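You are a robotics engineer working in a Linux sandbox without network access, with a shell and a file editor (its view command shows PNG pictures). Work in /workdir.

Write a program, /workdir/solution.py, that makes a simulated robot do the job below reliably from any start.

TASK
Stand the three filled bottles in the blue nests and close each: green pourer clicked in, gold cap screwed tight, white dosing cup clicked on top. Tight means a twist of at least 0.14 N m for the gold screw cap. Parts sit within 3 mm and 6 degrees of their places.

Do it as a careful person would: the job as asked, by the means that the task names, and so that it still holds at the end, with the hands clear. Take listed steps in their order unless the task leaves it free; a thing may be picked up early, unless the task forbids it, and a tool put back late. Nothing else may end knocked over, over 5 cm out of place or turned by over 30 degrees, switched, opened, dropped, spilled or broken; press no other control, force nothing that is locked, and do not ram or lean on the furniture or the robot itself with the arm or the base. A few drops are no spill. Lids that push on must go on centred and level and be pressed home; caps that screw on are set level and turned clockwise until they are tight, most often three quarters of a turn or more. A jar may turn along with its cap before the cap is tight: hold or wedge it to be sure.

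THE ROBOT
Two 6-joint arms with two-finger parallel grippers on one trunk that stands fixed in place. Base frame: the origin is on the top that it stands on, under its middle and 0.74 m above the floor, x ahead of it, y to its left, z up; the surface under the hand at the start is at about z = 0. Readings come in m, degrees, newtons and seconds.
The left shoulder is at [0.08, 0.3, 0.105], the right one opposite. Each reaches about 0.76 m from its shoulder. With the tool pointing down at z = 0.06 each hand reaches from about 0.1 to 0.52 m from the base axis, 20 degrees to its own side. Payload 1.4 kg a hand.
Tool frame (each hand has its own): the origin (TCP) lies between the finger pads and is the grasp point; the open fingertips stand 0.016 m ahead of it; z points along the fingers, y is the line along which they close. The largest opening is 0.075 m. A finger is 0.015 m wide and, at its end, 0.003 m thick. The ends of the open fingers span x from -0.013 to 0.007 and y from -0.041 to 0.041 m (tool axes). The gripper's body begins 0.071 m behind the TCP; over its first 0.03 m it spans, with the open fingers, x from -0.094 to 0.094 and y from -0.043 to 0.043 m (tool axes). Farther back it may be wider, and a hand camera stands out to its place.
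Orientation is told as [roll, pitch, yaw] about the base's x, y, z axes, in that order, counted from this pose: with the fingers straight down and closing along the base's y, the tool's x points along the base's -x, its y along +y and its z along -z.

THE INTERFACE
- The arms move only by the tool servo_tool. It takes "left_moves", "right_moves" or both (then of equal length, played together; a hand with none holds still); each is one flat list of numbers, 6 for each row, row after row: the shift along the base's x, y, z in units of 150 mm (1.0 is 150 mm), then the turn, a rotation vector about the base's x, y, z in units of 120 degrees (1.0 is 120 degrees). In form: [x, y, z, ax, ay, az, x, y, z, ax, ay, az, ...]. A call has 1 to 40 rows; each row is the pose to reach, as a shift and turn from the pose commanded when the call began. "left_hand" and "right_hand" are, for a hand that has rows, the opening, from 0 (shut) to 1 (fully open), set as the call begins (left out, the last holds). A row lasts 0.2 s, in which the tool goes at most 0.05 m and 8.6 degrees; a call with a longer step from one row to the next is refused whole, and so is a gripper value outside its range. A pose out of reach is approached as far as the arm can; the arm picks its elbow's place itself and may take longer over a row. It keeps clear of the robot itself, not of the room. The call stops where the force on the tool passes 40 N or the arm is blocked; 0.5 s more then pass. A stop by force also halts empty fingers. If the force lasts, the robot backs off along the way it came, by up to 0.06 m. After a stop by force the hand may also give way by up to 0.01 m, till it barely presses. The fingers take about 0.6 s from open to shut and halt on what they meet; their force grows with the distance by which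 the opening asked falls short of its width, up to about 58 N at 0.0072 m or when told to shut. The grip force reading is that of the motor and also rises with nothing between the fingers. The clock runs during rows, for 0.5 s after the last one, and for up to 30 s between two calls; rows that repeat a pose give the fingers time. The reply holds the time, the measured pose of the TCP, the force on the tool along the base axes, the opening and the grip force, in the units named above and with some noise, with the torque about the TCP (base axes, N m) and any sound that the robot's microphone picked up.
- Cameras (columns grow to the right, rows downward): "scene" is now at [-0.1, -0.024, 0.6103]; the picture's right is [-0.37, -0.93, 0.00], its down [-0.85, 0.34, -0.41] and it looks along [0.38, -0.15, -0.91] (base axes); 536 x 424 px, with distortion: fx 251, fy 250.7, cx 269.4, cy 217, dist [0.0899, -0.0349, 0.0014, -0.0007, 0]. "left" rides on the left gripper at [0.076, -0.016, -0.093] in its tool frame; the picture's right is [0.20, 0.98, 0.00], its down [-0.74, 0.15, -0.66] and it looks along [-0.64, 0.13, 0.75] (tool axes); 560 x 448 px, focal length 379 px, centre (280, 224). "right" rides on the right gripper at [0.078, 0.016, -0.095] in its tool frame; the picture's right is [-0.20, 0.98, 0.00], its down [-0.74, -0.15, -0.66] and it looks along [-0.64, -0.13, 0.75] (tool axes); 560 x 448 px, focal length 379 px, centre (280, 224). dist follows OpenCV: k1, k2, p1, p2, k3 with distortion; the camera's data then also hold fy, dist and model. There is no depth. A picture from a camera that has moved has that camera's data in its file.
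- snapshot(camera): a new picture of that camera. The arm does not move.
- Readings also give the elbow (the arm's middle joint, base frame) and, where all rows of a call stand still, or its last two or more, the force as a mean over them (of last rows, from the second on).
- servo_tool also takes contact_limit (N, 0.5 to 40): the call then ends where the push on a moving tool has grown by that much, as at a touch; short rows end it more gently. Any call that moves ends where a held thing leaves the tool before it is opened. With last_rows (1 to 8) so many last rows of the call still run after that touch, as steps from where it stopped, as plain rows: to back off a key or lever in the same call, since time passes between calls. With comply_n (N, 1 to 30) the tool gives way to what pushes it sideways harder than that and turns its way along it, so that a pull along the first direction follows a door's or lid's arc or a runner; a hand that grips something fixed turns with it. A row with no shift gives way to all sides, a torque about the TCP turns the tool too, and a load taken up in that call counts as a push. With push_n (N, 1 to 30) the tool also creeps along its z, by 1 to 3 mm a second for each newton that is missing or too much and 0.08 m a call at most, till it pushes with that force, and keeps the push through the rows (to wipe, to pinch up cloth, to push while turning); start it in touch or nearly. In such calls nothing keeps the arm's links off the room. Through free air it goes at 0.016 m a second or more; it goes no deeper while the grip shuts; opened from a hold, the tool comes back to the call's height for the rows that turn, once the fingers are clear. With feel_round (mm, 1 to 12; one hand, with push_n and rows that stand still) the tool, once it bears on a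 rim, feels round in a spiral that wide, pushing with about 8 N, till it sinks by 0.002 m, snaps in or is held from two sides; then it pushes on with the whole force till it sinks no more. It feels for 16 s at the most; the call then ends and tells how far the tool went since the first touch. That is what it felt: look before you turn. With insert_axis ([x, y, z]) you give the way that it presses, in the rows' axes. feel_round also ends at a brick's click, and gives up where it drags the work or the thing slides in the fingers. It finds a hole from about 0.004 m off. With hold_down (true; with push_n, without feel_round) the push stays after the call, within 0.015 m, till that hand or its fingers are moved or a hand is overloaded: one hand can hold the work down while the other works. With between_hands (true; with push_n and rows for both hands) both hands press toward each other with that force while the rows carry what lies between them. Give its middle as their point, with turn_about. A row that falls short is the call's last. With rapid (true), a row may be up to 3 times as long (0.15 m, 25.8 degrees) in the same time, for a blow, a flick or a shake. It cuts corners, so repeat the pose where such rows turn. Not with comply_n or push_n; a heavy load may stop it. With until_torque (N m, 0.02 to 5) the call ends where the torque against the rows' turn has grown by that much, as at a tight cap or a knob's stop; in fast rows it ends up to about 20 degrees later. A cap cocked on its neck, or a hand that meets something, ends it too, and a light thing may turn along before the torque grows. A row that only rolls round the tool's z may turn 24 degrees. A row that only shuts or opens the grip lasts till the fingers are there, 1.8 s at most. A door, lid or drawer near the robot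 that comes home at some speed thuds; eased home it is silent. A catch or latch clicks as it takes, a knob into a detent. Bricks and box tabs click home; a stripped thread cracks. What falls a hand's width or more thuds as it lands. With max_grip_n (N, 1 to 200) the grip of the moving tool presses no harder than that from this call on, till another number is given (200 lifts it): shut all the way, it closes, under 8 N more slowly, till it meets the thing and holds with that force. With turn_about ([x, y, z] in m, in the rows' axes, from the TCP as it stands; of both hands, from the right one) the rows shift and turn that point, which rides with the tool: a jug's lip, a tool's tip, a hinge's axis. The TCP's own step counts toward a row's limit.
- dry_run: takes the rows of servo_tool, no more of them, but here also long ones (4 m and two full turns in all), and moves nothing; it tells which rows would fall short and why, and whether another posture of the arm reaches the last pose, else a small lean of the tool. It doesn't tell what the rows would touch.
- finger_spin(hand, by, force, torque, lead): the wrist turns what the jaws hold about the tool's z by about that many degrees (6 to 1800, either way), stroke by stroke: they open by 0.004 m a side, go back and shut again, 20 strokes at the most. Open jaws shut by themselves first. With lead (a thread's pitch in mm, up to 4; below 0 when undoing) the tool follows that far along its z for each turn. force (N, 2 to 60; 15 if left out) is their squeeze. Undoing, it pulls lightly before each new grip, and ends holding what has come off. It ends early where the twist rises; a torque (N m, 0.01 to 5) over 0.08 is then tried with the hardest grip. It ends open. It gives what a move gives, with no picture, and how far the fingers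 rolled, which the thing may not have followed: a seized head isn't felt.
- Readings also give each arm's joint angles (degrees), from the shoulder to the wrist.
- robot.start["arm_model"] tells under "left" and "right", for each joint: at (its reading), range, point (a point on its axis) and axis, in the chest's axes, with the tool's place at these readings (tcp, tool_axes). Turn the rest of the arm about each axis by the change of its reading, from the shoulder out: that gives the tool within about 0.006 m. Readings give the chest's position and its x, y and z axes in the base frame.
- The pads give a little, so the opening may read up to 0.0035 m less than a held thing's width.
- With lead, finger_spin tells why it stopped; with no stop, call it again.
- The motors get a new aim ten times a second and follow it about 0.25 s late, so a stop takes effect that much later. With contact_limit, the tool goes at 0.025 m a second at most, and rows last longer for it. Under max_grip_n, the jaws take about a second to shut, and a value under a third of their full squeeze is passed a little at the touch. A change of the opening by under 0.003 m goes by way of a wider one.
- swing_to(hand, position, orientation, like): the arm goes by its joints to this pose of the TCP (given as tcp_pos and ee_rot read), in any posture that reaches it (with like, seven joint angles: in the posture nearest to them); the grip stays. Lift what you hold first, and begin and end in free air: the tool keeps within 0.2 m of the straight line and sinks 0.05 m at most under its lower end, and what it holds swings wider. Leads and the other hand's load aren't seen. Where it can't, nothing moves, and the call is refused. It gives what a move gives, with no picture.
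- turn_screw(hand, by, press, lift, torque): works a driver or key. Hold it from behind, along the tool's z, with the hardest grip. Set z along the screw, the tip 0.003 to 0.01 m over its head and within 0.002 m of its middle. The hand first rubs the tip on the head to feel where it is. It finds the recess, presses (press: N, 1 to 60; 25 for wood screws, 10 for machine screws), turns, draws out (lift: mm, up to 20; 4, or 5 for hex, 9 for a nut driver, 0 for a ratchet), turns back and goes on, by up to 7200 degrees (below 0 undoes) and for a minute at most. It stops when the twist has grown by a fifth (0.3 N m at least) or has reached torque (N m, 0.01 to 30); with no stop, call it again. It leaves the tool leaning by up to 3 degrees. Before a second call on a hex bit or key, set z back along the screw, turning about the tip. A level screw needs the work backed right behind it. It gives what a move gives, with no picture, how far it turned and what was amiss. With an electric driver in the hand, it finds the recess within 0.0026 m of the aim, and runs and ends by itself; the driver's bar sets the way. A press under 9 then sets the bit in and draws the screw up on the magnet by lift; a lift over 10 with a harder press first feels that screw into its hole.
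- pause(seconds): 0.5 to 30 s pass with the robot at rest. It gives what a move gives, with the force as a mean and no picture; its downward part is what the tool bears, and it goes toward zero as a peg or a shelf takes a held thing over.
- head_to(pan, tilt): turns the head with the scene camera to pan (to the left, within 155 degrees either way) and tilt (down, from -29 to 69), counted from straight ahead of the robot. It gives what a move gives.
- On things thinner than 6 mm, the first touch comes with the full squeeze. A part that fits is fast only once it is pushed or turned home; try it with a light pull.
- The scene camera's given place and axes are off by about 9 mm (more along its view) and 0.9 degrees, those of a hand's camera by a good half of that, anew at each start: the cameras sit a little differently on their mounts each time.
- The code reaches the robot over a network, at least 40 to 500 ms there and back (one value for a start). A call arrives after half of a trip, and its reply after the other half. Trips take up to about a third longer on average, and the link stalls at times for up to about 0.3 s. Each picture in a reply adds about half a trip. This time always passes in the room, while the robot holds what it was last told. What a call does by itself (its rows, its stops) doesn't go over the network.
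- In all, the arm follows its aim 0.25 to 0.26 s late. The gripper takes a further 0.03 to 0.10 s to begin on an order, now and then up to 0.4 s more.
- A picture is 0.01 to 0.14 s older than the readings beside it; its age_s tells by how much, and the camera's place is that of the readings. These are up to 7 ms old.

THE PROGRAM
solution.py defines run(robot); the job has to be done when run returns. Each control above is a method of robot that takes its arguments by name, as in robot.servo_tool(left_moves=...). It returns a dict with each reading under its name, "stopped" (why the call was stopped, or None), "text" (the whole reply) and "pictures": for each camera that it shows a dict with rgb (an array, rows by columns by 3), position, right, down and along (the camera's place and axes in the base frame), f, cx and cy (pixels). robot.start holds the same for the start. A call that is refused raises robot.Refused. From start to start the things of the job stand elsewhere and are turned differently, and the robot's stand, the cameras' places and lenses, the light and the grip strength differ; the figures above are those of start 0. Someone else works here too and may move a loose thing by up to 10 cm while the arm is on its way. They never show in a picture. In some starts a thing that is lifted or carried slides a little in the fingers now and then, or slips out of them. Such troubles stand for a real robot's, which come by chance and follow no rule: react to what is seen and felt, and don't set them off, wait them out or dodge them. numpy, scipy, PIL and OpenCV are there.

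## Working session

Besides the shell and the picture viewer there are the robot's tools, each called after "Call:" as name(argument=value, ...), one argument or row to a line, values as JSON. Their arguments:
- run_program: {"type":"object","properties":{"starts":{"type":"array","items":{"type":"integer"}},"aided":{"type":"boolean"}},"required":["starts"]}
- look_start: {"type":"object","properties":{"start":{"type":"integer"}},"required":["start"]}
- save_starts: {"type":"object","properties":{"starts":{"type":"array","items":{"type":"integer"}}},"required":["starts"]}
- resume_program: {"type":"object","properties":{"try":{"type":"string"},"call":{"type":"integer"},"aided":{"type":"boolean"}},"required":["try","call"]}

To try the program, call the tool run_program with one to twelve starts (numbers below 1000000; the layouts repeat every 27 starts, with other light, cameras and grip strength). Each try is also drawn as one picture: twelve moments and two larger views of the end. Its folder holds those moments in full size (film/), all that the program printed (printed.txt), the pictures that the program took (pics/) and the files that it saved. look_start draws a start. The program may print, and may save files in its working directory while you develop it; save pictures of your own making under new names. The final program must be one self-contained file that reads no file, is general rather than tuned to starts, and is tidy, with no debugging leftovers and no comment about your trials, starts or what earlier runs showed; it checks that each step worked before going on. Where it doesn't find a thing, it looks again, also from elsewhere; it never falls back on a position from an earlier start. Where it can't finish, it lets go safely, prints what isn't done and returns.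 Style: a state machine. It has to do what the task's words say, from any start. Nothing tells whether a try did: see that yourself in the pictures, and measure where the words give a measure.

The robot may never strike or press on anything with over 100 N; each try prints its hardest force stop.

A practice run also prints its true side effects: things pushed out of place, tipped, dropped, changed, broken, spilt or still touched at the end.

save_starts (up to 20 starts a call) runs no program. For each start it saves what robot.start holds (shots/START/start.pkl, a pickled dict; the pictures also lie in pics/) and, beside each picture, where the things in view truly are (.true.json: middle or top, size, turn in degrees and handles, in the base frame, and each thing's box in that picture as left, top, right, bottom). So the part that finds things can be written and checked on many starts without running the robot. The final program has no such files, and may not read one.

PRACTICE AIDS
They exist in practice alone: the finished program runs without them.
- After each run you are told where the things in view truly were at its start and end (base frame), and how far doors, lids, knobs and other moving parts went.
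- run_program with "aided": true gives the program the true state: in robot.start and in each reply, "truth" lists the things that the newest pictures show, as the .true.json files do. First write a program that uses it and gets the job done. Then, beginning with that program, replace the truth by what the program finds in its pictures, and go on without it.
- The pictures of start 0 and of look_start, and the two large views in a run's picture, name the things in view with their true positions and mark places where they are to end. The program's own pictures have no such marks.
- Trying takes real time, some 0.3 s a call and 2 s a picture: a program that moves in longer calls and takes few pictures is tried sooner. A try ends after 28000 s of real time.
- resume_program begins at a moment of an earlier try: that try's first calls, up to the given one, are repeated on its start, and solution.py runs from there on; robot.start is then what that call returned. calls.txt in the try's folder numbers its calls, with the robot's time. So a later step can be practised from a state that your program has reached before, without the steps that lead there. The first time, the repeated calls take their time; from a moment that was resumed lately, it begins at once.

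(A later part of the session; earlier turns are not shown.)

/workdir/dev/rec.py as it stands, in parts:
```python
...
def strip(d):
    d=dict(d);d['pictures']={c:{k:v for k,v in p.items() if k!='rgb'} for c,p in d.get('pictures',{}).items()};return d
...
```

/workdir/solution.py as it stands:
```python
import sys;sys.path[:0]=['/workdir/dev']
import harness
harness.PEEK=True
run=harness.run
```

```bash
cd /workdir; cat src/p2_vision.py src/p3_calib.py
```

```text
from p1_kin import *  # build: drop


# ---------------------------------------------------------------- the things

class Shape:
    """A turned part. Profiles are (radius, height) in mm: convex pieces give its outline, and core the stretch by
    whose tint it is known. Rims are rings on its wall, each with the sign of the change of shade above it."""

    def __init__(self, kind, pieces, core, tint, contrast, rims=(), floor=0.0, bulk=None):
        self.kind, self.tint, self.contrast, self.floor = kind, tint, contrast, floor * 1e-3
        self.pieces = [np.array(piece) * 1e-3 for piece in pieces]
        self.bulk = [np.array(piece) * 1e-3 for piece in bulk or pieces]
        self.rims = [(np.array([[radius, z]]) * 1e-3, sign) for radius, z, sign in rims]
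        self.core = np.array(core) * 1e-3
        self.middle = self.core[:, 1].mean()
        self.radius, self.height = np.concatenate(self.bulk).max(0)


NECK, SHOULDER_SLOPE = [(11.65, 75), (11.55, 92.9)], [(17.75, 66.6), (16.95, 69.1), (15.45, 72.1), (11.2, 75)]
BOTTLE_LOOKS = ("bottle", [NECK, SHOULDER_SLOPE], [(17.5, 66), (11.5, 93)], 0.85, 0.45)
BOTTLE_BULK = [NECK, [(17.5, 0)] + SHOULDER_SLOPE]
POURER_HEAD, POURER_PLUG = [(10.5, 8.5), (10.65, 16.8), (9.9, 17.7)], [(7.55, 0), (8.5, 1.5), (8.8, 9)]
SHAPES = {shape.kind: shape for shape in (
    Shape("nest", [[(27.8, 7.1), (27.85, 32.15)]], [(28, 30), (28, 32)], 0.14, 0.16),
    Shape(*BOTTLE_LOOKS, bulk=BOTTLE_BULK),
    Shape("pourer", [POURER_HEAD, POURER_PLUG], [(9, 1), (10.5, 18)], 0.08, 0.12, floor=4),
    Shape("cap", [[(14.25, 0.6), (14.2, 22.65), (12.8, 23.5)]], [(14, 1), (13.7, 23)], 0.012, 0.05, floor=4),
    Shape("cup", [[(18, -0.3), (16.8, 24), (15.75, 25.3)]], [(16.7, 18), (16.7, 25)], -0.25, 0.15,
          rims=[(16.85, 24.2, 1)], floor=4))}
CLOSE_SHAPES = dict(
    SHAPES, bottle=Shape(*BOTTLE_LOOKS, rims=[(17.75, 6, -1)], bulk=BOTTLE_BULK),
    cup=Shape("cup", [[(18, -0.3), (16.8, 24), (15.75, 25.3)]], [(16.7, 18), (16.7, 25)], -0.7, 0.15,
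              rims=[(17.45, 8, 1), (17.35, 16, 1), (16.85, 24.2, 1)], floor=4))
MOUNTED_SHAPES = dict(CLOSE_SHAPES, bottle=SHAPES["bottle"],
                      pourer=Shape("pourer", [POURER_HEAD], [(10.5, 9), (10.5, 18)], 0.08, 0.12))
SHOULDER_RING = Shape("bottle", [NECK, SHOULDER_SLOPE], [(19.5, 66), (19.5, 68)], 0.6, 0.45)
CIRCLE = np.stack([np.cos(np.arange(64) * np.pi / 32), np.sin(np.arange(64) * np.pi / 32)], -1)

# The gripper in tool axes; finger points count y from the pad's face.
FINGERTIP = np.array([6.7, 1.4, 16.0]) * 1e-3
FINGER = [np.array(piece) * 1e-3 for piece in (
    [(6.7, 0, 16), (6.7, 3, 16), (-4, 0, 16), (-4, 3, 16), (8.2, 7, -12), (8.2, 0, -12), (-20, 0, -12)],
    [(8.2, 7, -12), (8.2, 0, -12), (-20, 0, -12), (8, 22.5, -48.7), (8, 27, -72), (9, 0, -72), (-55, 0, -72)])]


def axes_round(axis):
    first = unit(np.cross(axis, [1.0, 0, 0] if abs(axis[0]) < 0.8 else [0, 1.0, 0]))
    return np.stack([first, np.cross(axis, first), axis])


class Picture:
    """One hand camera picture. Points are in the camera's axes unless said otherwise."""

    def __init__(self, data):
        self.rgb = data["rgb"].astype(np.float32)
        self.focal, self.centre = data["f"], np.array([data["cx"], data["cy"]])
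        self.size = np.array(self.rgb.shape[1::-1])
        self.hidden = np.zeros(self.rgb.shape[:2], np.uint8)
        self.gradients = {}

    def project(self, points):
        return points[..., :2] / np.maximum(points[..., 2:], 1e-3) * self.focal + self.centre

    def rays(self, pixels):
        flat = (np.asarray(pixels, float) - self.centre) / self.focal
        return np.concatenate([flat, np.ones_like(flat[..., :1])], -1)

    def sample(self, image, pixels):
        grid = (pixels - 0.5).astype(np.float32)
        return cv2.remap(image, grid[..., 0], grid[..., 1], cv2.INTER_LINEAR, borderMode=cv2.BORDER_REPLICATE)

    def shows(self, pixels, hidden=None):
        inside = np.all((pixels > 2) & (pixels < self.size - 2), -1)
        index = np.clip(pixels, 0, self.size - 1).astype(int)
        return inside & ((self.hidden if hidden is None else hidden)[index[..., 1], index[..., 0]] == 0)

    def covered(self, bodies, margin=2):
        """The hidden mask with the convex hulls of some sets of points added."""
        mask = np.zeros_like(self.hidden)
        for points in bodies:
            hull = cv2.convexHull(np.clip(self.project(points) - 0.5, -4e3, 4e3).astype(np.float32))
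            cv2.fillConvexPoly(mask, np.round(hull * 8).astype(np.int32), 1, shift=3)
        disc = cv2.getStructuringElement(cv2.MORPH_ELLIPSE, (2 * margin + 1,) * 2)
        return self.hidden | cv2.dilate(mask, disc)

    @cached_property
    def balanced(self):
        """The colours with the bench's grey taken as 1."""
        pixels = self.rgb[::4, ::4][self.hidden[::4, ::4] == 0]
        level = pixels.mean(1)
        plain = (level >= np.median(level)) & (np.ptp(pixels, axis=1) < 0.45 * level)
        return self.rgb / np.maximum(np.median(pixels[plain] if plain.sum() > 50 else pixels, 0), 10)

    @cached_property
    def tints(self):
        """For each kind, an image that is high on things of that kind."""
        red, green, blue = cv2.split(cv2.GaussianBlur(self.balanced, (0, 0), 0.8))
        total = red + green + blue + 0.3
        return {"nest": (blue - np.maximum(red, 0.8 * green)) * 1.5 / total,
                "pourer": (green - np.maximum(red, blue)) * 2 / total,
                "cap": (np.minimum(red, green) - blue) * 2 / total,
                "bottle": -np.log(blue + 0.12) + 3 * np.clip((red - green) / total, -0.1, 0.1),
                "cup": np.log(np.minimum(np.minimum(red, green), blue) + 0.1)}

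    def shade(self, kind):
        """An image in which a clear edge of a thing of that kind steps up by about 1 a pixel toward the thing."""
        red, green, blue = cv2.split(self.balanced)
        if kind == "cap":
            return 80 * (np.minimum(red, green) - blue) / (red + green + blue + 0.5)
        if kind == "bottle":
            return -10 * (green ** 2.2 + blue ** 2.2)
        weights = {"nest": (-14, 0, 12), "pourer": (-21, 36, -15), "cup": (12, 10, 6)}[kind]
        return self.balanced @ np.array(weights, np.float32)

    def steps(self, kind, pixels, normals, signs):
        """How steeply the shade changes across the normals: in the sense of the signs, or either way for 0."""
        if kind not in self.gradients:
            shade = cv2.GaussianBlur(self.shade(kind), (0, 0), 0.7)
            self.gradients[kind] = np.stack(np.gradient(shade)[::-1], -1)
        rise = -np.sum(self.sample(self.gradients[kind], pixels) * normals, -1)
        return np.where(signs == 0, np.abs(rise), signs * rise)

    def edges(self, kind, pixels, normals, signs, reach, hidden):
        """Distance along each normal to the nearest strong edge, and that edge's strength."""
        marks = np.arange(-reach - 0.5, reach + 0.51, 0.5)
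        normals, along = normals[:, None], normals[:, None, ::-1] * [-1, 1]
        line = pixels[:, None] + marks[:, None] * normals
        slope = sum(self.steps(kind, line + k * along, normals, signs[:, None]) for k in (-1, 0, 1)) / 3
        rows = np.arange(len(slope))
        peak = np.argmax((slope * np.exp(-0.5 * (marks / (0.9 * reach)) ** 2))[:, 1:-1], 1) + 1
        for _ in range(2):
            uphill = (slope[rows, peak + 1] > slope[rows, peak]) * 1 - (slope[rows, peak - 1] > slope[rows, peak])
            peak = np.clip(peak + uphill, 1, len(marks) - 2)
        before, best, after = (slope[rows, peak + k] for k in (-1, 0, 1))
        offset = marks[peak] + 0.25 * np.clip((before - after) / np.minimum(before - 2 * best + after, -1e-6), -2, 2)
        return offset, np.clip(best, 0, 1) * self.shows(pixels + offset[:, None] * normals[:, 0], hidden)


def solid(piece, foot, axis):
    """Points on a turned profile that stands at foot."""
    rings = np.concatenate([np.c_[CIRCLE * radius, np.full(len(CIRCLE), z)] for radius, z in piece])
    return foot + rings @ axes_round(axis)


def outline(picture, shape, foot, axis):
    """Points, about 2.5 pixels apart, where the shape shows an edge, with their normals in the picture and signs."""
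    loops = []
    for piece in shape.pieces + [ring for ring, _ in shape.rims]:
        corners = solid(piece, foot, axis)
        corners = corners[cv2.convexHull(picture.project(corners).astype(np.float32), returnPoints=False)[:, 0]]
        pixels = picture.project(corners)
        sides = np.roll(pixels, -1, 0) - pixels
        lengths = norm(sides, axis=1) + 1e-9
        normals = sides[:, ::-1] * [1, -1] / lengths[:, None]
        normals *= np.sign(np.sum(normals * (pixels - pixels.mean(0))))
        ends = np.r_[0, np.cumsum(lengths)]
        marks = np.linspace(0, ends[-1], int(np.clip(ends[-1] / 2.5, 20, 160)), endpoint=False)
        side = np.searchsorted(ends, marks, "right") - 1
        share = ((marks - ends[side]) / lengths[side])[:, None]
        points = corners[side] * (1 - share) + np.roll(corners, -1, 0)[side] * share
        loops.append((points, normals[side], normals, np.sum(pixels * normals, 1)))
    signs = [int(shape.kind != "cup")] * len(shape.pieces) + [sign for _, sign in shape.rims]
    kept = []
    for i, (points, normals, _, _) in enumerate(loops):
        if i < len(shape.pieces):
            outside = [(picture.project(points) @ other[2].T - other[3]).max(1) for other in loops[:len(shape.pieces)]]
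            keep = np.all([gap > (j < i) for j, gap in enumerate(outside) if j != i] + [points[:, 2] > 0], 0)
        else:
            keep = np.sum(unit(points - points.mean(0)) * unit(np.cross(axis, np.cross(axis, points))), 1) > 0.45
        kept.append((points[keep], normals[keep], np.full(keep.sum(), signs[i])))
    return [np.concatenate(column) for column in zip(*kept)]


def scan(picture, shape, foot, axis, spans, hidden=None):
    """The foot at which the outline meets the most edges, among shifts of up to plus or minus each span."""
    points, normals, signs = outline(picture, shape, foot, axis)
    if len(points) < 8:
        return foot
    step = 1.3 * norm(foot + axis * shape.middle) / picture.focal
    shares = [np.linspace(-1, 1, 2 * int(norm(span) / step) + 3) for span in spans]
    shares = np.stack(np.meshgrid(*shares), -1).reshape(-1, len(spans))
    scores = []
    for shifts in np.array_split(shares @ spans, len(shares) // 2000 + 1):
        pixels = picture.project((points[::2] + shifts[:, None]).astype(np.float32))
        visible = picture.shows(pixels, hidden)
        strength = np.clip(picture.steps(shape.kind, pixels, normals[::2], signs[::2]), -1, 1)
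        scores.append(np.sum(strength * visible, 1) / (visible.sum(1) + 0.1 * len(points)))
    return foot + shares[np.argmax(np.concatenate(scores) - 0.01 * norm(shares, axis=1))] @ spans


class Fit:
    """A shape fitted to the edges in a picture: its foot and axis, how well they are known, and the match.

    If level, the foot keeps its height along the axis; lean is about how far the axis may be off."""

    def __init__(self, picture, shape, foot, axis, hidden=None, reaches=(2.5, 2, 2), level=False, lean=1e-5):
        prior = np.diag([0.03 ** -2] * 3 + [lean ** -2] * 3)
        prior[:3, :3] += level * np.outer(axis, axis) / 2e-5 ** 2
        self.picture, self.shape, self.foot, self.axis = picture, shape, foot, axis
        self.match = self.seen = 0.0
        moved = np.zeros(6)
        for reach in reaches:
            points, normals, signs = outline(picture, shape, self.foot, self.axis)
            if len(points) < 8 or self.middle[2] < 0.04:
                self.match = 0.0
                return
            pixels = picture.project(points)
            offset, strength = picture.edges(shape.kind, pixels, normals, signs, reach, hidden)
            slopes = np.c_[normals, -np.sum(normals * points[:, :2] / points[:, 2:], 1)] * picture.focal / points[:, 2:]
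            slopes = np.c_[slopes, np.cross(points - self.foot, slopes)]
            shift = np.zeros(6)
            for scale in (reach / 2, reach / 3, reach / 3):
                weight = strength / (1 + ((offset - slopes @ shift) / scale) ** 2) ** 2
                information = slopes.T @ (slopes * weight[:, None])
                shift = np.linalg.solve(information + prior, slopes.T @ (weight * offset) - prior @ moved)
            moved += shift
            self.foot, self.axis, self.information = foot + moved[:3], turn(moved[3:]) @ axis, information[:3, :3] + np.eye(3)
            visible = picture.shows(pixels, hidden)
            hits = (np.abs(offset - slopes @ shift) < 0.9) * np.minimum(2 * strength, 1)
            self.seen, self.match = visible.mean(), np.sum(hits * visible) / max(visible.sum(), 1)
        inside = picture.project(solid(shape.core * [0.8, 1], self.foot, self.axis))
        inside = inside[picture.shows(inside, hidden)]
        if len(inside) < 8 or np.median(picture.sample(picture.tints[shape.kind], inside[None])) < shape.tint:
            self.match = 0.0

    @property
    def middle(self):
        return self.foot + self.axis * self.shape.middle

    @property
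    def spread(self):
        """The covariance of the place; the distance, read from the size, is the least sure."""
        return (np.linalg.inv(self.information) + np.eye(3) * (0.0012 * norm(self.middle)) ** 2
                + np.outer(self.middle, self.middle) * 0.012 ** 2)

    def good(self, seen=0.5):
        return self.match > 0.62 and self.seen > seen


def notice(picture, shape, up, height, floor):
    """Rough feet of upright things of one kind on a level plane, best first, found by their colour.

    up is the vertical in camera axes and height the camera's height; floor is that of the plane."""
    tint = picture.tints[shape.kind]
    level = axes_round(up)
    pixels = np.stack(np.meshgrid(np.arange(1.5, picture.size[0], 3), np.arange(1.5, picture.size[1], 3)), -1).reshape(-1, 2)
    busy = cv2.dilate(tint, np.ones((9, 9))) - cv2.blur(tint, (101, 101))
    rays = picture.rays(pixels)
    fall = -rays @ up
    keep = (fall > 0.3) & (picture.sample(busy, pixels[None])[0] > 0.4 * shape.contrast if len(pixels) < 32000 else True)
    drop = height - floor - shape.middle
    middles = (rays[keep] * (drop / fall[keep])[:, None]) @ level[:2].T
    if drop < 0.03 or not len(middles):
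        return []
    spokes = CIRCLE[::3]
    scales = drop / (height - floor - shape.core[:, 1])
    extent = middles @ spokes.T * scales[:, None, None] + (shape.core[:, 0] * scales)[:, None, None]
    ring = extent.argmax(0)
    centres, radii = middles[:, None] * scales[ring][..., None], (shape.core[:, 0] * scales)[ring][..., None]
    inner, outer = (picture.project((centres + radii * k * spokes) @ level[:2] - drop * up) for k in (0.78, 1.25))
    visible = picture.shows(inner) & picture.shows(outer)
    step = np.clip((picture.sample(tint, inner) - picture.sample(tint, outer)) / shape.contrast, -1, 1)
    score = np.sum(step * visible, 1) / np.maximum(visible.sum(1), 0.7 * len(spokes))
    score += 0.05 * np.mean(visible * np.abs(step), 1)
    feet = []
    while len(feet) < 8 and score.max() > 0.5:
        best = middles[score.argmax()]
        near = norm(middles - best, axis=1) < 1.5 * shape.radius
        top = near & (score > score.max() - 0.05)
        feet.append(middles[top].mean(0) @ level[:2] - (height - floor) * up)
        score[near] = 0
    return feet


def find_fingertip(grey, guess):
    """The topmost point of the dark finger near a guessed pixel, or None."""
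    left, top = np.maximum(np.round(guess).astype(int) - 50, 0)
    window = cv2.resize(cv2.GaussianBlur(grey, (0, 0), 0.7)[top:top + 120, left:left + 100], None, fx=4, fy=4)
    dark = window < (np.percentile(window, 4) + np.percentile(window, 70)) / 2
    count, labels = cv2.connectedComponents(dark.astype(np.uint8))
    if count < 2 or not labels[-1].any():
        return None
    rows, columns = np.nonzero(labels == np.bincount(labels[-1])[1:].argmax() + 1)
    if rows.min() == 0:
        return None
    return np.array([(columns[rows < rows.min() + 10].mean() + 0.5) / 4 + left, rows.min() / 4 + top])
from p2_vision import *  # build: drop


# ---------------------------------------------------------------- calibration and map

def camera_pose(data):
    left, _, right = np.linalg.svd(np.stack([data["right"], data["down"], data["along"]], 1))
    return np.array(data["position"], float), left @ right


def read_pose(reply, hand):
    rot = Rotation.from_euler("xyz", reply[hand + "_ee_rot"], degrees=True).as_matrix()
    return np.array(reply[hand + "_tcp_pos"], float), rot @ TOOL_DOWN


class Calibration:
    """How the true hand and its camera differ from what the motors report.

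    Values: six joint offsets, four sags under gravity, the camera's turn and shift on its mount, and the
    arm's height over the bench."""

    SPREAD = np.r_[rad([0.05, 2, 2, 2, 2, 2]), rad([1, 1, 1, 1]), rad([0.7] * 3), [0.005] * 3, 0.002]

    def __init__(self, chain, hand, start):
        self.chain = chain
        tcp, tool = read_pose(start, hand)
        place, axes = camera_pose(start["pictures"][hand])
        self.given_place, self.given_axes = tool.T @ (place - tcp), tool.T @ axes
        self.values = np.zeros(len(self.SPREAD))
        self.tips = []

    def joints_of(self, data):
        """The joint readings at which a picture was taken."""
        place, axes = camera_pose(data)
        tool = axes @ self.given_axes.T
        return self.chain.joints(place - tool @ self.given_place, tool)

    def mount(self, values=None):
        values = self.values if values is None else values
        return self.given_place + values[13:16], turn(values[10:13]) @ self.given_axes

    def error(self, q, values=None):
        values = self.values if values is None else values
        upper, fore, hand = np.sin(q[..., 1]), np.cos(q[..., 1:3].sum(-1)) - 0.8, np.sin(q[..., 1:4].sum(-1))
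        error = np.zeros_like(q) + values[:6]
        error[..., 1] += values[6] * upper + values[7] * fore
        error[..., 2] += values[8] * fore
        error[..., 3] += values[9] * hand
        return error

    def tool(self, q, values=None):
        values = self.values if values is None else values
        tcp, rot = self.chain.pose(q + self.error(q, values))
        return tcp + UP * values[16], rot

    def camera(self, q, values=None):
        (tcp, rot), (place, axes) = self.tool(q, values), self.mount(values)
        return tcp + rot @ place, rot @ axes

    def joints_for(self, tcp, rot):
        """The joint readings at which the hand truly has this pose."""
        true = self.chain.joints(tcp - UP * self.values[16], rot)
        return true - self.error(true - self.error(true))

    def to_camera(self, points, values=None):
        place, axes = self.mount(values)
        return (points - place) @ axes

    def tip_errors(self, values):
        """How far, in units of their noise, the fingertips are seen from where they should be."""
        if not self.tips:
            return np.zeros(0)
        points = self.to_camera(np.array([point for point, _ in self.tips]), values)
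        return ((points[:, :2] / points[:, 2:] - [ray[:2] for _, ray in self.tips]) / 0.0008).ravel()

    def adjust(self, things):
        """Fit the values and the things' places to all their sightings; returns each sighting's misfit."""
        fits = [fit for thing in things for fit in thing.fits]
        which = np.repeat(np.arange(len(things)), [len(thing.fits) for thing in things])
        q = np.array([fit.picture.q for fit in fits])
        seen = np.array([fit.middle for fit in fits])
        roots = np.linalg.inv(np.linalg.cholesky(np.array([fit.spread for fit in fits])))
        raised = np.outer([fit.shape.middle for fit in fits], UP)
        feet, floors = np.array([thing.foot for thing in things]), np.array([thing.shape.floor for thing in things])
        count = len(self.values)

        def errors(values):
            place, axes = self.camera(q, values)
            whiten = roots @ np.swapaxes(axes, 1, 2)
            return apply(whiten, feet[which] + raised - place) - apply(roots, seen), whiten

        for softness in (1e3, 1e2, 9, 9, 9):
            error, whiten = errors(self.values)
            tips = self.tip_errors(self.values)
            nudged = self.values + 1e-6 * np.eye(count)
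            slopes = np.zeros((len(which), 3, count + feet.size))
            slopes[..., :count] = np.stack([(errors(values)[0] - error) / 1e-6 for values in nudged], -1)
            for axis in range(3):
                slopes[np.arange(len(which)), :, count + 3 * which + axis] = whiten[..., axis]
            weight = 1 / np.sqrt(1 + np.sum(error ** 2, 1) / softness)
            slopes = (slopes * weight[:, None, None]).reshape(-1, slopes.shape[-1])
            tip_slopes = np.stack([(self.tip_errors(values) - tips) / 1e-6 for values in nudged], -1)
            lift = feet[:, 2] - floors
            firmness = np.c_[np.ones((len(feet), 2)), 1 / (0.0003 ** 2 + lift ** 2 / softness)].ravel()
            firmness = np.r_[self.SPREAD ** -2, firmness]
            normal = slopes.T @ slopes + np.diag(firmness)
            pull = slopes.T @ (error * weight[:, None]).ravel() + firmness * np.r_[self.values, np.outer(lift, UP).ravel()]
            normal[:count, :count] += tip_slopes.T @ tip_slopes
            pull[:count] += tip_slopes.T @ tips
            step = np.linalg.solve(normal, -pull)
            self.values = self.values + step[:count]
            feet = feet + step[count:].reshape(-1, 3)
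        for thing, foot in zip(things, feet):
            thing.foot = foot
        return norm(errors(self.values)[0], axis=1)

    def learn_mount(self, pictures, opening):
        """Place the camera on the hand by the two fingertips, which stay put while the background changes."""
        grey = np.median([picture.rgb.mean(2) for picture in pictures], 0)
        for side in (1, -1):
            point = (FINGERTIP + [0, opening / 2, 0]) * [1, side, 1]
            pixel = find_fingertip(grey, pictures[0].project(self.to_camera(point)))
            if pixel is not None:
                self.tips.append((point, pictures[0].rays(pixel)))
        self.values = least_squares(lambda values: np.r_[self.tip_errors(values), values / self.SPREAD],
                                    self.values, x_scale=self.SPREAD).x

    def hide_fingers(self, picture, opening):
        fingers = [self.to_camera((piece + [0, opening / 2, 0]) * [1, side, 1]) for piece in FINGER for side in (1, -1)]
        picture.hidden = picture.covered(fingers, 3)
        picture.hidden[int(0.89 * picture.size[1]):] = 1

    def place_of(self, fit, floor=None):
        """The foot of a fitted shape in the base frame; with a floor, the likeliest place on that."""
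        place, axes = self.camera(fit.picture.q)
        foot = place + axes @ fit.middle - UP * fit.shape.middle
        if floor is None:
            return foot
        column = axes @ fit.spread @ axes[2]
        return foot + column * (floor - foot[2]) / column[2]

    def locate(self, picture, shape, foot, aside, above, hidden=None, lean=1e-5):
        """The fit of an upright shape that stands within these distances of a spot; above = 0 fixes its height."""
        place, axes = self.camera(picture.q)
        spans = (axes * [[aside], [aside], [above]])[:3 if above else 2]
        rough = scan(picture, shape, (foot - place) @ axes, axes[2], spans, hidden)
        return Fit(picture, shape, rough, axes[2], hidden, level=not above, lean=lean)

    def stands(self, fit, slack):
        """Whether the fit's size agrees, within a share of its distance, with a thing on its usual floor."""
        return fit.good() and norm(self.place_of(fit) - self.place_of(fit, fit.shape.floor)) < slack * norm(fit.middle)

    def detect(self, picture, slack):
        """Fits of the upright things in a picture; where two claim the same spot, the better one."""
        place, axes = self.camera(picture.q)
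        fits = [Fit(picture, shape, foot, axes[2], reaches=(6, 4, 2.5, 2))
                for shape in SHAPES.values() for foot in notice(picture, shape, axes[2], place[2], shape.floor)]
        kept = []
        for fit in sorted(fits, key=lambda fit: -fit.match):
            apart = [norm(unit(fit.middle) - unit(other.middle)) * norm(fit.middle) for other in kept]
            if self.stands(fit, slack) and min(apart, default=1) > 0.012:
                kept.append(fit)
        return kept


class Thing:
    """Something that stands on the bench or in the tray, with the fits that tell where."""

    def __init__(self, shape, foot):
        self.shape, self.kind, self.foot = shape, shape.kind, foot
        self.fits, self.doubt, self.gone = [], 0, False
        self.stack = []


def gather(calibration, fits, things, gate):
    """Add each fit to the thing that it shows, or to a new one."""
    for fit in fits:
        foot = calibration.place_of(fit, fit.shape.floor)
        near = [thing for thing in things
                if thing.kind == fit.shape.kind and not thing.gone and norm((thing.foot - foot)[:2]) < gate]
        if not near:
            near = [Thing(fit.shape, foot)]
            things += near
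        min(near, key=lambda thing: norm(thing.foot - foot)).fits.append(fit)


def map_out(calibration, pictures):
    """Calibrate the arm on a series of overlapping pictures, and return the things that they show."""
    things, fits = [], []
    for picture in pictures:
        found = calibration.detect(picture, 0.15)
        fits += found
        gather(calibration, [fit for fit in found if fit.match > 0.75], things, 0.025)
        if any(len(thing.fits) > 1 for thing in things):
            calibration.adjust(things)
    for slack, gate in ((0.08, 0.018), (0.06, 0.012)):
        fits = [Fit(fit.picture, fit.shape, fit.foot, calibration.camera(fit.picture.q)[1][2], reaches=(3, 2))
                for fit in fits]
        things = []
        gather(calibration, [fit for fit in fits if calibration.stands(fit, slack)], things, gate)
        if things:
            calibration.adjust(things)
    return things
```

```bash
cd /workdir; cat > dev/build.py <<'E'
"""build.py [dev]: write solution.py from src/ (or the tracing stub)."""
import sys,glob,re
if sys.argv[1:]==['dev']:
    open('/workdir/solution.py','w').write("import sys;sys.path[:0]=['/workdir/dev']\nimport harness\nharness.PEEK=True\nrun=harness.run\n")
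else:
    text='\n\n'.join(''.join(l for l in open(f) if '# build: drop' not in l).strip('\n')+'\n' for f in sorted(glob.glob('/workdir/src/p*.py')))
    compile(text,'solution.py','exec')
    open(sys.argv[1] if sys.argv[1:] else '/workdir/solution.py','w').write(text)
    print(len(text.split('\n')),'lines')
E
python dev/build.py /tmp/sol_test.py; python -m pyflakes /tmp/sol_test.py; ls runs | tail -12; du -sh runs; df -h /workdir | tail -1
```

```text
1431 lines
019_start5
019_start8
020_start3
021_start3
022_start3
023_start0
023_start1
023_start15
023_start16
023_start22
023_start8
024_start8
723M	runs
/dev/vda        252G  2.4G   79G   3% /
python3.13: No module named pyflakes
```

Call:
run_program(
  starts=[15,16,22],
  aided=true,
)

```text
start 15: the program ran to its end; ended at 1213 s after 921 calls; force stops 0; side effects: none; picture: runs/025_start15/film.png
truly, at the start (base frame, m): filled amber bottle middle [0.162, -0.018, 0.047], turned -84.0 degrees; filled amber bottle middle [0.047, 0.116, 0.047], turned -105.0 degrees; filled amber bottle middle [-0.055, -0.099, 0.047], turned -59.0 degrees; green pourer middle [0.119, -0.526, 0.013], turned 171.0 degrees; gold screw cap middle [0.184, -0.535, 0.016], turned 171.0 degrees; white dosing cup middle [0.249, -0.545, 0.017], turned 171.0 degrees; green pourer middle [0.109, -0.591, 0.013], turned 171.0 degrees; gold screw cap middle [0.174, -0.601, 0.016], turned 171.0 degrees; white dosing cup middle [0.239, -0.611, 0.017], turned 171.0 degrees; green pourer middle [0.099, -0.656, 0.013], turned 171.0 degrees; gold screw cap middle [0.164, -0.666, 0.016], turned 171.0 degrees; white dosing cup middle [0.23, -0.676, 0.017], turned 171.0 degrees; grey closure tray middle [0.174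, -0.601, 0.006], turned -99.0 degrees
truly, at the end (base frame, m): filled amber bottle middle [0.145, -0.349, 0.055], turned 130.0 degrees; filled amber bottle middle [0.146, -0.251, 0.055], turned -113.0 degrees; filled amber bottle middle [0.146, -0.151, 0.055], turned -91.0 degrees; white dosing cup middle [0.145, -0.349, 0.103], turned 178.0 degrees; gold screw cap middle [0.146, -0.251, 0.102], turned 120.0 degrees; white dosing cup middle [0.146, -0.151, 0.103], turned -80.0 degrees; white dosing cup middle [0.23, -0.676, 0.017], turned 171.0 degrees; grey closure tray middle [0.174, -0.601, 0.006], turned -99.0 degrees; leaflet middle [0.412, -0.16, 0.133], turned -100.0 degrees; blue keeper plate middle [0.225, 0.88, 0.02], turned -86.0 degrees
tighten: a pose is out of reach
tighten: a pose is out of reach
screw: a pose is out of reach
screw: a pose is out of reach
screw: a pose is out of reach
Not done: nest 1 lacks its screw cap, dosing cup

start 16: the program ran to its end; ended at 1228 s after 706 calls; force stops 0; side effects: none; picture: runs/025_start16/film.png
truly, at the start (base frame, m): filled amber bottle middle [0.046, -0.093, 0.047], turned 41.0 degrees; filled amber bottle middle [0.33, 0.002, 0.047], turned 99.0 degrees; green pourer middle [0.292, 0.544, 0.013], turned 16.0 degrees; gold screw cap middle [0.228, 0.526, 0.016], turned 16.0 degrees; white dosing cup middle [0.164, 0.508, 0.017], turned 16.0 degrees; green pourer middle [0.274, 0.607, 0.013], turned 16.0 degrees; gold screw cap middle [0.21, 0.59, 0.016], turned 16.0 degrees; white dosing cup middle [0.147, 0.572, 0.017], turned 16.0 degrees; green pourer middle [0.256, 0.671, 0.013], turned 16.0 degrees; gold screw cap middle [0.193, 0.653, 0.016], turned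 16.0 degrees; white dosing cup middle [0.129, 0.636, 0.017], turned 16.0 degrees; grey closure tray middle [0.21, 0.59, 0.006], turned 106.0 degrees
truly, at the end (base frame, m): filled amber bottle middle [0.155, 0.25, 0.055], turned -161.0 degrees; filled amber bottle middle [0.154, 0.15, 0.055], turned 107.0 degrees; filled amber bottle middle [0.154, 0.35, 0.055], turned -163.0 degrees; white dosing cup middle [0.155, 0.25, 0.103], turned -62.0 degrees; white dosing cup middle [0.154, 0.35, 0.103], turned -13.0 degrees; white dosing cup middle [0.154, 0.15, 0.103], turned -110.0 degrees; grey closure tray middle [0.21, 0.59, 0.006], turned 106.0 degrees; leaflet middle [-0.144, 0.338, 0.133], turned 98.0 degrees; blue keeper plate middle [0.075, -0.88, 0.02], turned 94.0 degrees
All three bottles stand closed in their nests.

start 22: the program ran to its end; ended at 1014 s after 678 calls; force stops 0; side effects: none; picture: runs/025_start22/film.png
truly, at the start (base frame, m): green pourer middle [0.075, -0.445, 0.013], turned -170.0 degrees; gold screw cap middle [0.14, -0.434, 0.016], turned -170.0 degrees; white dosing cup middle [0.205, -0.422, 0.017], turned -170.0 degrees; green pourer middle [0.087, -0.51, 0.013], turned -170.0 degrees; gold screw cap middle [0.152, -0.499, 0.016], turned -170.0 degrees; white dosing cup middle [0.216, -0.487, 0.017], turned -170.0 degrees; green pourer middle [0.098, -0.575, 0.013], turned -170.0 degrees; gold screw cap middle [0.163, -0.564, 0.016], turned -170.0 degrees; white dosing cup middle [0.228, -0.552, 0.017], turned -170.0 degrees; grey closure tray middle [0.152, -0.499, 0.006], turned -80.0 degrees
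truly, at the end (base frame, m): filled amber bottle middle [0.195, -0.199, 0.055], turned -140.0 degrees; filled amber bottle middle [0.194, -0.1, 0.055], turned -116.0 degrees; filled amber bottle middle [0.195, -0.301, 0.055], turned -141.0 degrees; white dosing cup middle [0.195, -0.301, 0.103], turned -146.0 degrees; grey closure tray middle [0.152, -0.499, 0.006], turned -80.0 degrees; leaflet middle [0.46, -0.21, 0.133], turned -84.0 degrees
pick: the pourer isn't properly in the fingers
All three bottles stand closed in their nests.
```

```bash
cd /workdir; python dev/summ.py 025; grep -n "out of reach" runs/025_start15/trace.txt; grep -n "isn't properly" runs/025_start22/trace.txt
```

```text
025_start15  Bww^ww^ww^ww^ww^w B B P P P Cs9Ts Cs10[rec]s[rec][rec][rec][rec] Cww^sssTs Dw D turn [529, 491, 533]
     !! tighten: a pose is out of reach
     !! tighten: a pose is out of reach
     !! screw: a pose is out of reach
     !! screw: a pose is out of reach
     !! screw: a pose is out of reach
     !! Not done: nest 1 lacks its screw cap, dosing cup
025_start16  B B B P P P Cs7Ts Cs7Ts Cs4Ts Dw D Dw turn [539, 540, 534]
025_start22  B B B(-20) P P[rec][search] P P Cs4Ts Cws4Ts Cs4Ts Dw D D turn [537, 539, 541]
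     !! pick: the pourer isn't properly in the fingers
324:!! tighten: a pose is out of reach
338:!! tighten: a pose is out of reach
345:!! screw: a pose is out of reach
352:!! screw: a pose is out of reach
359:!! screw: a pose is out of reach
99:!! pick: the pourer isn't properly in the fingers
```

```bash
cd /workdir; sed -n 1,62p runs/025_start15/trace.txt | grep -v target | sed 's/  */ /g;s/\[ /[/g' | cut -c1-200
```

```text
 0 0 == survey tcp[67.9 -571.4 117. ] bottle0 pourer0 cap0 cup0
 43 64 == choose tcp[193.2 -456.1 187.4] bottle3 pourer3 cap3 cup3
 43 64 == approach bottle tcp[193.2 -456.1 187.4] bottle3 pourer3 cap3 cup3
 48 81 == pick bottle tcp[156.5 -18.2 121.3] bottle3 pourer3 cap3 cup3
 50 84 grasp m0.72 s1.00 moved [-0.1 -0.9 1.1] in tool [2.9 -1.4 50.8] op 0.0598 yaw -0 pitch 0 r 0.303
 55 91 gripped m0.98 s0.65 moved [1.3 -0.7 0.5] in tool [0.4 -1.7 49.6] op 0.0344 yaw 0 pitch 0 r 0.300
 56 94 == carry bottle tcp[158.7 -16.4 116.9] bottle2 pourer3 cap3 cup3
 64 103 == insert bottle tcp[138.6 -345.6 107.1] bottle2 pourer3 cap3 cup3
 65 103 align m0.58 err [-6.9 -4.3 6.6] held [4.6 1. 65.8] ax[0.4 -0.4] yaw -32 r 0.091 z 41.3 T[amber [0.146, -0.347, 0.08] yaw145 tilt3 z0.033]
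 70 108 align m0.77 err [5.4 -0.6 -4.7] held [-2.4 -0.9 75.3] ax[-0. -0.2] yaw -29 r 0.093 z 29.6 T[amber [0.146, -0.35, 0.079] yaw144 tilt6 z0.03]
 75 113 align m0.79 err [-0.2 3. -2.3] held [-2.4 -0.9 75.2] ax[0. -0.1] yaw -30 r 0.086 z 33.4 T[amber [0.14, -0.347, 0.081] yaw144 tilt4 z0.033]
 80 118 align m0.79 err [-1.7 1.6 0.9] held [-2.3 -1. 75.3] ax[-0.1 -0.1] yaw -31 r 0.087 z 36.6 T[amber [0.141, -0.345, 0.084] yaw144 tilt5 z0.036]
 83 121 lower 27.5 foot 31.3 off[-1.5 0.8] F[0.5 -1.2 5.6] snaps 0
 85 127 wiggled 27.5 foot 31.4 off[0.9 3.9] F[1.5 -1. 3.6] snaps 0
 87 133 wiggled 27.5 foot 31.3 off[-3.8 4.1] F[0. 0.6 7. ] snaps 0
 89 134 align m0.78 err [2.7 -3.3 6.6] held [-2.3 -1.1 75.3] ax[-0.2 -0. ] yaw -32 r 0.092 z 42.5 T[amber [0.147, -0.347, 0.09] yaw144 tilt5 z0.042]
 93 138 align m0.78 err [-0.9 0.1 0.4] held [-2.4 -1.1 75.2] ax[-0.1 0. ] yaw -32 r 0.088 z 35.9 T[amber [0.142, -0.346, 0.083] yaw144 tilt5 z0.035]
 98 142 align m0.79 err [0.6 0.9 -0.5] held [-2.4 -1.1 75.2] ax[-0. 0.] yaw -31 r 0.089 z 35.0 T[amber [0.143, -0.347, 0.083] yaw144 tilt5 z0.034]
 101 144 align m0.79 err [0.4 0.2 -0.8] held [-2.4 -1.1 75.2] ax[-0. 0.] yaw -31 r 0.089 z 34.9 T[amber [0.143, -0.347, 0.082] yaw144 tilt5 z0.034]
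 102 146 lower 27.5 foot 31.9 off[0.6 -0.1] F[-1.2 -0.8 4.4] snaps 0
 104 152 wiggled 27.5 foot 31.9 off[1.4 1.3] F[-0.9 -0.9 2.5] snaps 0
 106 158 wiggled 27.5 foot 32.0 off[1. 1.1] F[-0.6 -1.1 2.4] snaps 0
 108 159 align m0.78 err [1.8 -1.6 5.7] held [-2.3 -1.2 75.3] ax[-0.1 0.1] yaw -32 r 0.089 z 41.7 T[amber [0.144, -0.345, 0.089] yaw145 tilt5 z0.041]
 112 163 align m0.76 err [-0.9 -0.1 0.2] held [-2.4 -1.2 75.2] ax[-0.1 0.1] yaw -32 r 0.087 z 35.9 T[amber [0.142, -0.344, 0.083] yaw144 tilt5 z0.035]
 117 167 align m0.79 err [0.5 0.4 -0.1] held [-2.3 -1.2 75.2] ax[-0.1 0.1] yaw -32 r 0.088 z 35.8 T[amber [0.142, -0.345, 0.084] yaw144 tilt5 z0.035]
 118 169 lower 27.5 foot 31.4 off[-1.6 0.4] F[0.7 -1.9 3.4] snaps 0
 120 174 wiggled 27.5 foot 31.8 off[-0.9 0.3] F[0.7 0. 2.1] snaps 0
 122 180 wiggled 27.5 foot 31.1 off[-2.4 2.2] F[1. 0. 0.1] snaps 0
 124 182 align m0.77 err [1.7 -1.1 7.4] held [-2.2 -1.3 75.3] ax[-0.3 0.2] yaw -31 r 0.092 z 43.2 T[amber [0.145, -0.348, 0.091] yaw144 tilt4 z0.043]
 129 186 align m0.78 err [0.2 -0.2 -0.1] held [-2.3 -1.2 75.3] ax[-0.2 0.2] yaw -31 r 0.089 z 35.9 T[amber [0.144, -0.347, 0.083] yaw144 tilt5 z0.035]
 130 188 lower 27.5 foot 31.6 off[0.9 -0.5] F[1.3 -0.7 5. ] snaps 0
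 132 194 wiggled 27.5 foot 31.6 off[0.6 -0.6] F[0.2 1.9 2.3] snaps 0
 134 199 wiggled 27.5 foot 31.6 off[1. 0.1] F[-0.2 0.8 1.8] snaps 0
 136 201 align m0.78 err [0.4 1.3 6.4] held [-2.2 -1.3 75.4] ax[-0.4 0.2] yaw -31 r 0.089 z 42.3 T[amber [0.143, -0.346, 0.09] yaw144 tilt5 z0.042]
 141 205 align m0.77 err [0.1 -0.1 -1.1] held [-2.2 -1.3 75.3] ax[-0.3 0.2] yaw -32 r 0.090 z 34.8 T[amber [0.144, -0.345, 0.083] yaw144 tilt5 z0.034]
 142 207 lower 27.5 foot 31.1 off[-1.1 0.4] F[-0.8 -0.7 3.2] snaps 0
 144 213 wiggled 27.5 foot 31.3 off[-2.4 3. ] F[0.2 0.1 1.6] snaps 0
 146 219 wiggled 27.5 foot 31.4 off[-3.1 2.9] F[0.4 -0.6 1.9] snaps 0
 148 220 align m0.79 err [3.6 -3.8 7.8] held [-2.3 -1.3 75.3] ax[-0.3 0.2] yaw -32 r 0.093 z 43.7 T[amber [0.147, -0.348, 0.091] yaw144 tilt5 z0.043]
 153 224 align m0.78 err [0.1 0.4 -0.4] held [-2.3 -1.3 75.3] ax[-0.2 0.2] yaw -30 r 0.088 z 35.3 T[amber [0.141, -0.346, 0.083] yaw144 tilt5 z0.034]
 154 226 lower 27.5 foot 31.7 off[-1.9 -0.7] F[1.8 0.1 6.3] snaps 0
 156 232 wiggled 27.5 foot 26.8 off[-7.6 0.1] F[0.4 -0.9 -0.1] snaps 0
 157 233 lower 23.0 foot 23.1 off[-7.4 -0.7] F[-1. -0.4 -0.1] snaps 0
 158 234 lower 18.5 foot 19.4 off[-7.2 -1.2] F[1.8 0.1 -1.1] snaps 0
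 159 236 lower 14.0 foot 16.1 off[-7. -0.5] F[-0.3 -2.2 -0.6] snaps 0
```

```bash
cd /workdir; sed -n 268,362p runs/025_start15/trace.txt | grep -v target | sed 's/  */ /g;s/\[ /[/g' | cut -c1-170; sed -n 92,108p runs/025_start22/trace.txt | sed 's/  */ /g;s/\[ /[/g' | cut -c1-170
```

```text
 543 705 grasp m0.91 s1.00 moved [-0.7 0.4 0.5] in tool [2.1 -0.7 21.2] op 0.053 yaw 15 pitch 0 r 0.318
 549 712 gripped m0.94 s0.54 moved [0.1 0.1 1.2] in tool [1.8 0.1 20.9] op 0.0265 yaw 15 pitch 0 r 0.318
 550 714 == carry screw cap tcp[166.6 -600.5 94.4] bottle0 pourer0 cap1 cup3
 554 723 == insert screw cap tcp[139.6 -246.3 142.6] bottle0 pourer0 cap1 cup3
 555 723 align m0.84 err [-0.6 -1.1 7.7] held [2.4 -0.5 21.1] ax[-0.5 -0.2] yaw -15 r 0.096 z 121.5 T[gold [0.143, -0.249, 0.134] yaw-115 tilt1 z0.122]
 559 726 align m0.80 err [-0.2 -0.5 0.2] held [2.4 -0.4 21.1] ax[-0.5 -0.2] yaw -14 r 0.096 z 113.6 T[gold [0.144, -0.25, 0.126] yaw-115 tilt1 z0.113]
 560 728 lower 105.5 foot 105.8 off[-0.7 -0.2] F[0.1 -1.1 0.7] snaps 3
 561 729 lower 101.0 foot 101.1 off[-0.4 -0.3] F[0.9 0.8 0.9] snaps 3
 562 730 lower 96.5 foot 96.5 off[-0.5 -0.8] F[1.1 1.5 1.5] snaps 3
 563 732 lower 93.0 foot 92.9 off[0.7 0.5] F[0.7 0.1 1.6] snaps 3
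 564 733 pressed 4.0 foot 93.1 off[-0.8 -1.5] F[0.2 0.7 5.3] snaps 3
 565 734 pressed 4.0 foot 93.1 off[-0.8 -1.5] F[-0.1 1.5 5.5] snaps 3
 566 735 pressed 0.0 foot 93.6 off[-0.8 -1.5] F[-0.8 0.7 1.5] snaps 3
 567 736 == inspect screw cap tcp[140. -247.8 114.9] bottle0 pourer0 cap1 cup3
 569 738 mounted m0.76 [0. -0. 93.] own [0.3 -0. 92.6] T[gold [0.145, -0.251, 0.106] yaw-115 tilt0 z0.094]
 569 738 == screw screw cap tcp[140.4 -246.3 144.8] bottle0 pourer0 cap1 cup3
 576 742 range [-14.1 -59.1]
 580 747 turned side 0 yaw 18 Tz 0.05 F[0.7 -0.5 -15.5] off [-1. 0.3 -111.3] op 0.0266 T rel 356 bottle -119 tilt 0 z 0.094
 582 750 turned side 0 yaw -24 Tz 0.03 F[-0.2 0.7 -16.9] off [-0.3 -0.4 -111.3] op 0.0266 T rel 38 bottle -119 tilt 0 z 0.093
 585 752 turned side 9 yaw -24 Tz 0.05 F[0. -0.7 1.4] off [0.6 0.4 -112.7] op 0.0426 T rel 38 bottle -119 tilt 0 z 0.093
 589 758 turned side 0 yaw 18 Tz 0.01 F[-1. 0.4 -17.7] off [1.5 -0.1 -111.5] op 0.0269 T rel 38 bottle -119 tilt 0 z 0.093
 591 761 turned side 0 yaw -24 Tz 0.05 F[0.1 2.1 -14.2] off [1.5 -0.7 -111.6] op 0.0269 T rel 79 bottle -119 tilt 0 z 0.093
 594 764 turned side 9 yaw -24 Tz 0.01 F[-0.1 -0. 0.2] off [1.9 -0.2 -112.4] op 0.0432 T rel 79 bottle -119 tilt 0 z 0.093
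 598 770 turned side 0 yaw 18 Tz 0.00 F[0.7 -0.1 -18.1] off [1.7 0.2 -111.5] op 0.0268 T rel 79 bottle -119 tilt 0 z 0.093
 600 772 turned side 0 yaw -24 Tz 0.06 F[-0.1 1.5 -17.2] off [2.6 -1. -111. ] op 0.0268 T rel 121 bottle -119 tilt 1 z 0.093
 603 775 turned side 9 yaw -24 Tz 0.02 F[0.3 -0.6 0.7] off [3. 0.4 -112.6] op 0.0431 T rel 120 bottle -120 tilt 0 z 0.093
 607 781 turned side 0 yaw 18 Tz -0.04 F[-0.4 0.2 -17.8] off [2.1 0.8 -111.9] op 0.0265 T rel 121 bottle -119 tilt 0 z 0.093
 609 784 turned side 0 yaw -24 Tz 0.02 F[-0.3 2. -14.8] off [2.6 -0.1 -111.5] op 0.0266 T rel 161 bottle -120 tilt 0 z 0.092
 612 787 turned side 9 yaw -24 Tz -0.01 F[-0.3 -1.2 0.2] off [2.9 0.2 -112.8] op 0.0424 T rel 162 bottle -119 tilt 0 z 0.092
 616 793 turned side 0 yaw 18 Tz -0.04 F[-0.1 0.9 -17.4] off [2.6 0.2 -111.7] op 0.0272 T rel 162 bottle -119 tilt 0 z 0.092
 618 796 turned side 0 yaw -24 Tz 0.04 F[1.6 2.6 -15.9] off [2.4 -0.4 -111.5] op 0.0271 T rel 202 bottle -120 tilt 0 z 0.092
 621 798 turned side 9 yaw -24 Tz 0.01 F[0.9 0.6 0.1] off [2.7 -0. -112.6] op 0.0422 T rel 203 bottle -119 tilt 0 z 0.092
 625 804 turned side 0 yaw 18 Tz 0.01 F[0.2 0.8 -20.3] off [2.2 0.3 -112.7] op 0.0267 T rel 203 bottle -119 tilt 0 z 0.092
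 627 807 turned side 0 yaw -24 Tz 0.06 F[2.1 2.6 -17.9] off [2.3 -0.7 -112.1] op 0.0267 T rel 244 bottle -120 tilt 0 z 0.092
 630 810 turned side 9 yaw -24 Tz 0.01 F[-0.1 0. 0.3] off [2.7 -0.1 -113.3] op 0.0429 T rel 245 bottle -119 tilt 0 z 0.092
 634 816 turned side 0 yaw 18 Tz -0.03 F[0.5 -0.3 -17.7] off [2.6 0.5 -111.4] op 0.0267 T rel 245 bottle -119 tilt 0 z 0.091
 636 818 turned side 0 yaw -24 Tz 0.06 F[1.1 1.8 -14.8] off [2.6 -0.1 -110.9] op 0.0267 T rel 286 bottle -119 tilt 0 z 0.091
 639 822 turned side 9 yaw -24 Tz -0.01 F[0.3 -0.3 0.2] off [3. -0.1 -112.6] op 0.0427 T rel 287 bottle -119 tilt 0 z 0.091
 643 828 turned side 0 yaw 18 Tz 0.02 F[0.4 0.8 -17.3] off [1.2 0.7 -112.6] op 0.027 T rel 286 bottle -119 tilt 0 z 0.091
 645 830 turned side 0 yaw -24 Tz 0.01 F[-0.1 1. -20. ] off [1.7 -0.5 -112. ] op 0.027 T rel 328 bottle -119 tilt 1 z 0.091
 648 833 turned side 9 yaw -24 Tz -0.02 F[0.5 -0. -0.8] off [1.8 0.2 -113.5] op 0.0429 T rel 328 bottle -118 tilt 0 z 0.091
 652 839 turned side 0 yaw 18 Tz 0.00 F[-0.3 0.8 -15.1] off [2.6 0.5 -112.5] op 0.0265 T rel 328 bottle -118 tilt 0 z 0.091
 654 842 turned side 0 yaw -24 Tz 0.00 F[0.9 4.2 -18.6] off [2.8 -1.3 -112.7] op 0.0265 T rel 9 bottle -119 tilt 1 z 0.09
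 657 845 turned side 9 yaw -24 Tz 0.00 F[-1. -0.9 0.2] off [3. 0.1 -113.3] op 0.0424 T rel 9 bottle -119 tilt 0 z 0.091
 661 850 turned side 0 yaw 18 Tz -0.01 F[-0.5 0.5 -16.8] off [2.9 0.5 -112.3] op 0.0272 T rel 9 bottle -118 tilt 0 z 0.09
 663 853 turned side 0 yaw -24 Tz 0.01 F[-0.1 2. -16.5] off [3.2 -0.4 -111.7] op 0.0272 T rel 50 bottle -119 tilt 0 z 0.09
 666 856 turned side 9 yaw -24 Tz -0.05 F[1.2 0.7 1.9] off [3. -0.3 -113.3] op 0.043 T rel 51 bottle -118 tilt 0 z 0.09
 666 856 == tighten screw cap tcp[135.8 -247.6 114.1] bottle0 pourer0 cap1 cup3
 670 856 range [6.2 -103.8]
 672 856 range [-58.8 -58.8]
!! tighten: a pose is out of reach
 675 863 == recover screw cap tcp[136.3 -247.7 115.2] bottle0 pourer0 cap1 cup3
 678 867 == inspect screw cap tcp[137.2 -245.5 147.3] bottle0 pourer0 cap1 cup3
 680 868 mounted m0.74 [0.1 -0.2 89.4] own [-0.2 -0.4 89.9] T[gold [0.145, -0.25, 0.102] yaw-168 tilt0 z0.09]
 680 868 == screw screw cap tcp[137.3 -244.4 147.3] bottle0 pourer0 cap1 cup3
 686 872 range [7.3 7.3]
 686 872 == tighten screw cap tcp[138.3 -247.9 113.8] bottle0 pourer0 cap1 cup3
 690 872 range [7.3 7.3]
 694 872 range [107.3 -2.7]
 698 881 turned side -1 yaw 106 Tz -0.03 F[-1.3 13.5 -17.9] off [-2.6 -10.8 -111.7] op 0.0274 T rel 51 bottle -117 tilt 5 z 0.09
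 700 890 turned side -1 yaw 32 Tz 0.06 F[-2.1 9.5 -20.7] off [-0.8 -9.7 -112. ] op 0.0274 T rel 128 bottle -114 tilt 5 z 0.089
 703 893 turned side 9 yaw 32 Tz -0.02 F[0.1 0.3 -4.1] off [-2. -14.5 -109.5] op 0.0422 T rel 127 bottle -113 tilt 5 z 0.089
!! tighten: a pose is out of reach
 704 894 == recover screw cap tcp[148. -258.7 110. ] bottle0 pourer0 cap1 cup3
 707 898 == inspect screw cap tcp[156.4 -263.5 143.4] bottle0 pourer0 cap1 cup3
 709 899 mounted m0.84 [0.2 -0.3 88.8] own [0.2 -0.3 88.8] T[gold [0.145, -0.25, 0.102] yaw120 tilt0 z0.09]
 709 899 == screw screw cap tcp[163.8 -268.8 141.1] bottle0 pourer0 cap1 cup3
!! screw: a pose is out of reach
 710 901 == recover screw cap tcp[158.1 -263.7 130.8] bottle0 pourer0 cap1 cup3
 713 905 == inspect screw cap tcp[155.6 -263.2 133.5] bottle0 pourer0 cap1 cup3
 715 906 mounted m0.68 [-0.5 0.8 88.7] own [-1.1 0.4 89.7] T[gold [0.14, -0.247, 0.102] yaw120 tilt4 z0.089]
 715 906 == screw screw cap tcp[154.8 -261.8 133.5] bottle0 pourer0 cap1 cup3
!! screw: a pose is out of reach
 716 908 == recover screw cap tcp[152.1 -258.9 130.7] bottle0 pourer0 cap1 cup3
 719 911 == inspect screw cap tcp[146. -250.4 132.7] bottle0 pourer0 cap1 cup3
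 721 913 mounted m0.71 [0. -0.1 88.9] own [-0.1 -0.2 89.2] T[gold [0.145, -0.249, 0.102] yaw120 tilt0 z0.09]
 721 913 == screw screw cap tcp[132.7 -239.8 123.2] bottle0 pourer0 cap1 cup3
!! screw: a pose is out of reach
 722 914 == recover screw cap tcp[126.8 -238. 104.3] bottle0 pourer0 cap1 cup3
 725 918 == inspect screw cap tcp[127.3 -236.5 147.5] bottle0 pourer0 cap1 cup3
 180 256 target bottle m1.00 s0.66 rel nest [0.1 1.1 8.4]
 180 256 mounted m0.94 [0.1 0.2 91.3] own [0.3 0. 90.9] T[pourer [0.195, -0.3, 0.101] yaw-104 tilt0 z0.092]
 180 256 == choose pourer tcp[204.8 -299. 135.7] bottle0 pourer2 cap3 cup3
 180 256 == approach pourer tcp[204.8 -299. 135.7] bottle0 pourer2 cap3 cup3
 186 263 == pick pourer tcp[79.8 -446.7 94.6] bottle0 pourer2 cap3 cup3
 188 266 grasp m0.81 s1.00 moved [0.8 0. 0.7] in tool [0.9 1.8 28.7] op 0.0462 yaw -15 pitch 0 r 0.149
 193 272 gripped m0.44 s0.51 moved [0.3 0.5 0.2] in tool [-0.9 0.3 26.4] op 0.0202 yaw -16 pitch 0 r 0.147
!! pick: the pourer isn't properly in the fingers
 193 272 == recover pourer tcp[81.8 -445.5 31.2] bottle0 pourer1 cap3 cup3
 196 278 == choose pourer tcp[83.1 -445.7 148.1] bottle0 pourer1 cap3 cup3
 196 278 == search pourer tcp[83.1 -445.7 148.1] bottle0 pourer1 cap3 cup3
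 204 284 == approach pourer tcp[105.5 -466.5 161.8] bottle0 pourer2 cap3 cup3
 209 291 == pick pourer tcp[103.8 -579.6 94.8] bottle0 pourer2 cap3 cup3
 211 293 grasp m0.95 s1.00 moved [0.4 1.2 1.6] in tool [1.9 1.8 27.7] op 0.0461 yaw 0 pitch 0 r 0.282
 216 300 gripped m0.92 s0.51 moved [0.1 0.4 0.6] in tool [-0. 0.1 26.8] op 0.0202 yaw -0 pitch 0 r 0.279
 217 302 == carry pourer tcp[102.7 -575.2 99.9] bottle0 pourer1 cap3 cup3
 221 311 == insert pourer tcp[204.8 -202.2 140.8] bottle0 pourer1 cap3 cup3
```

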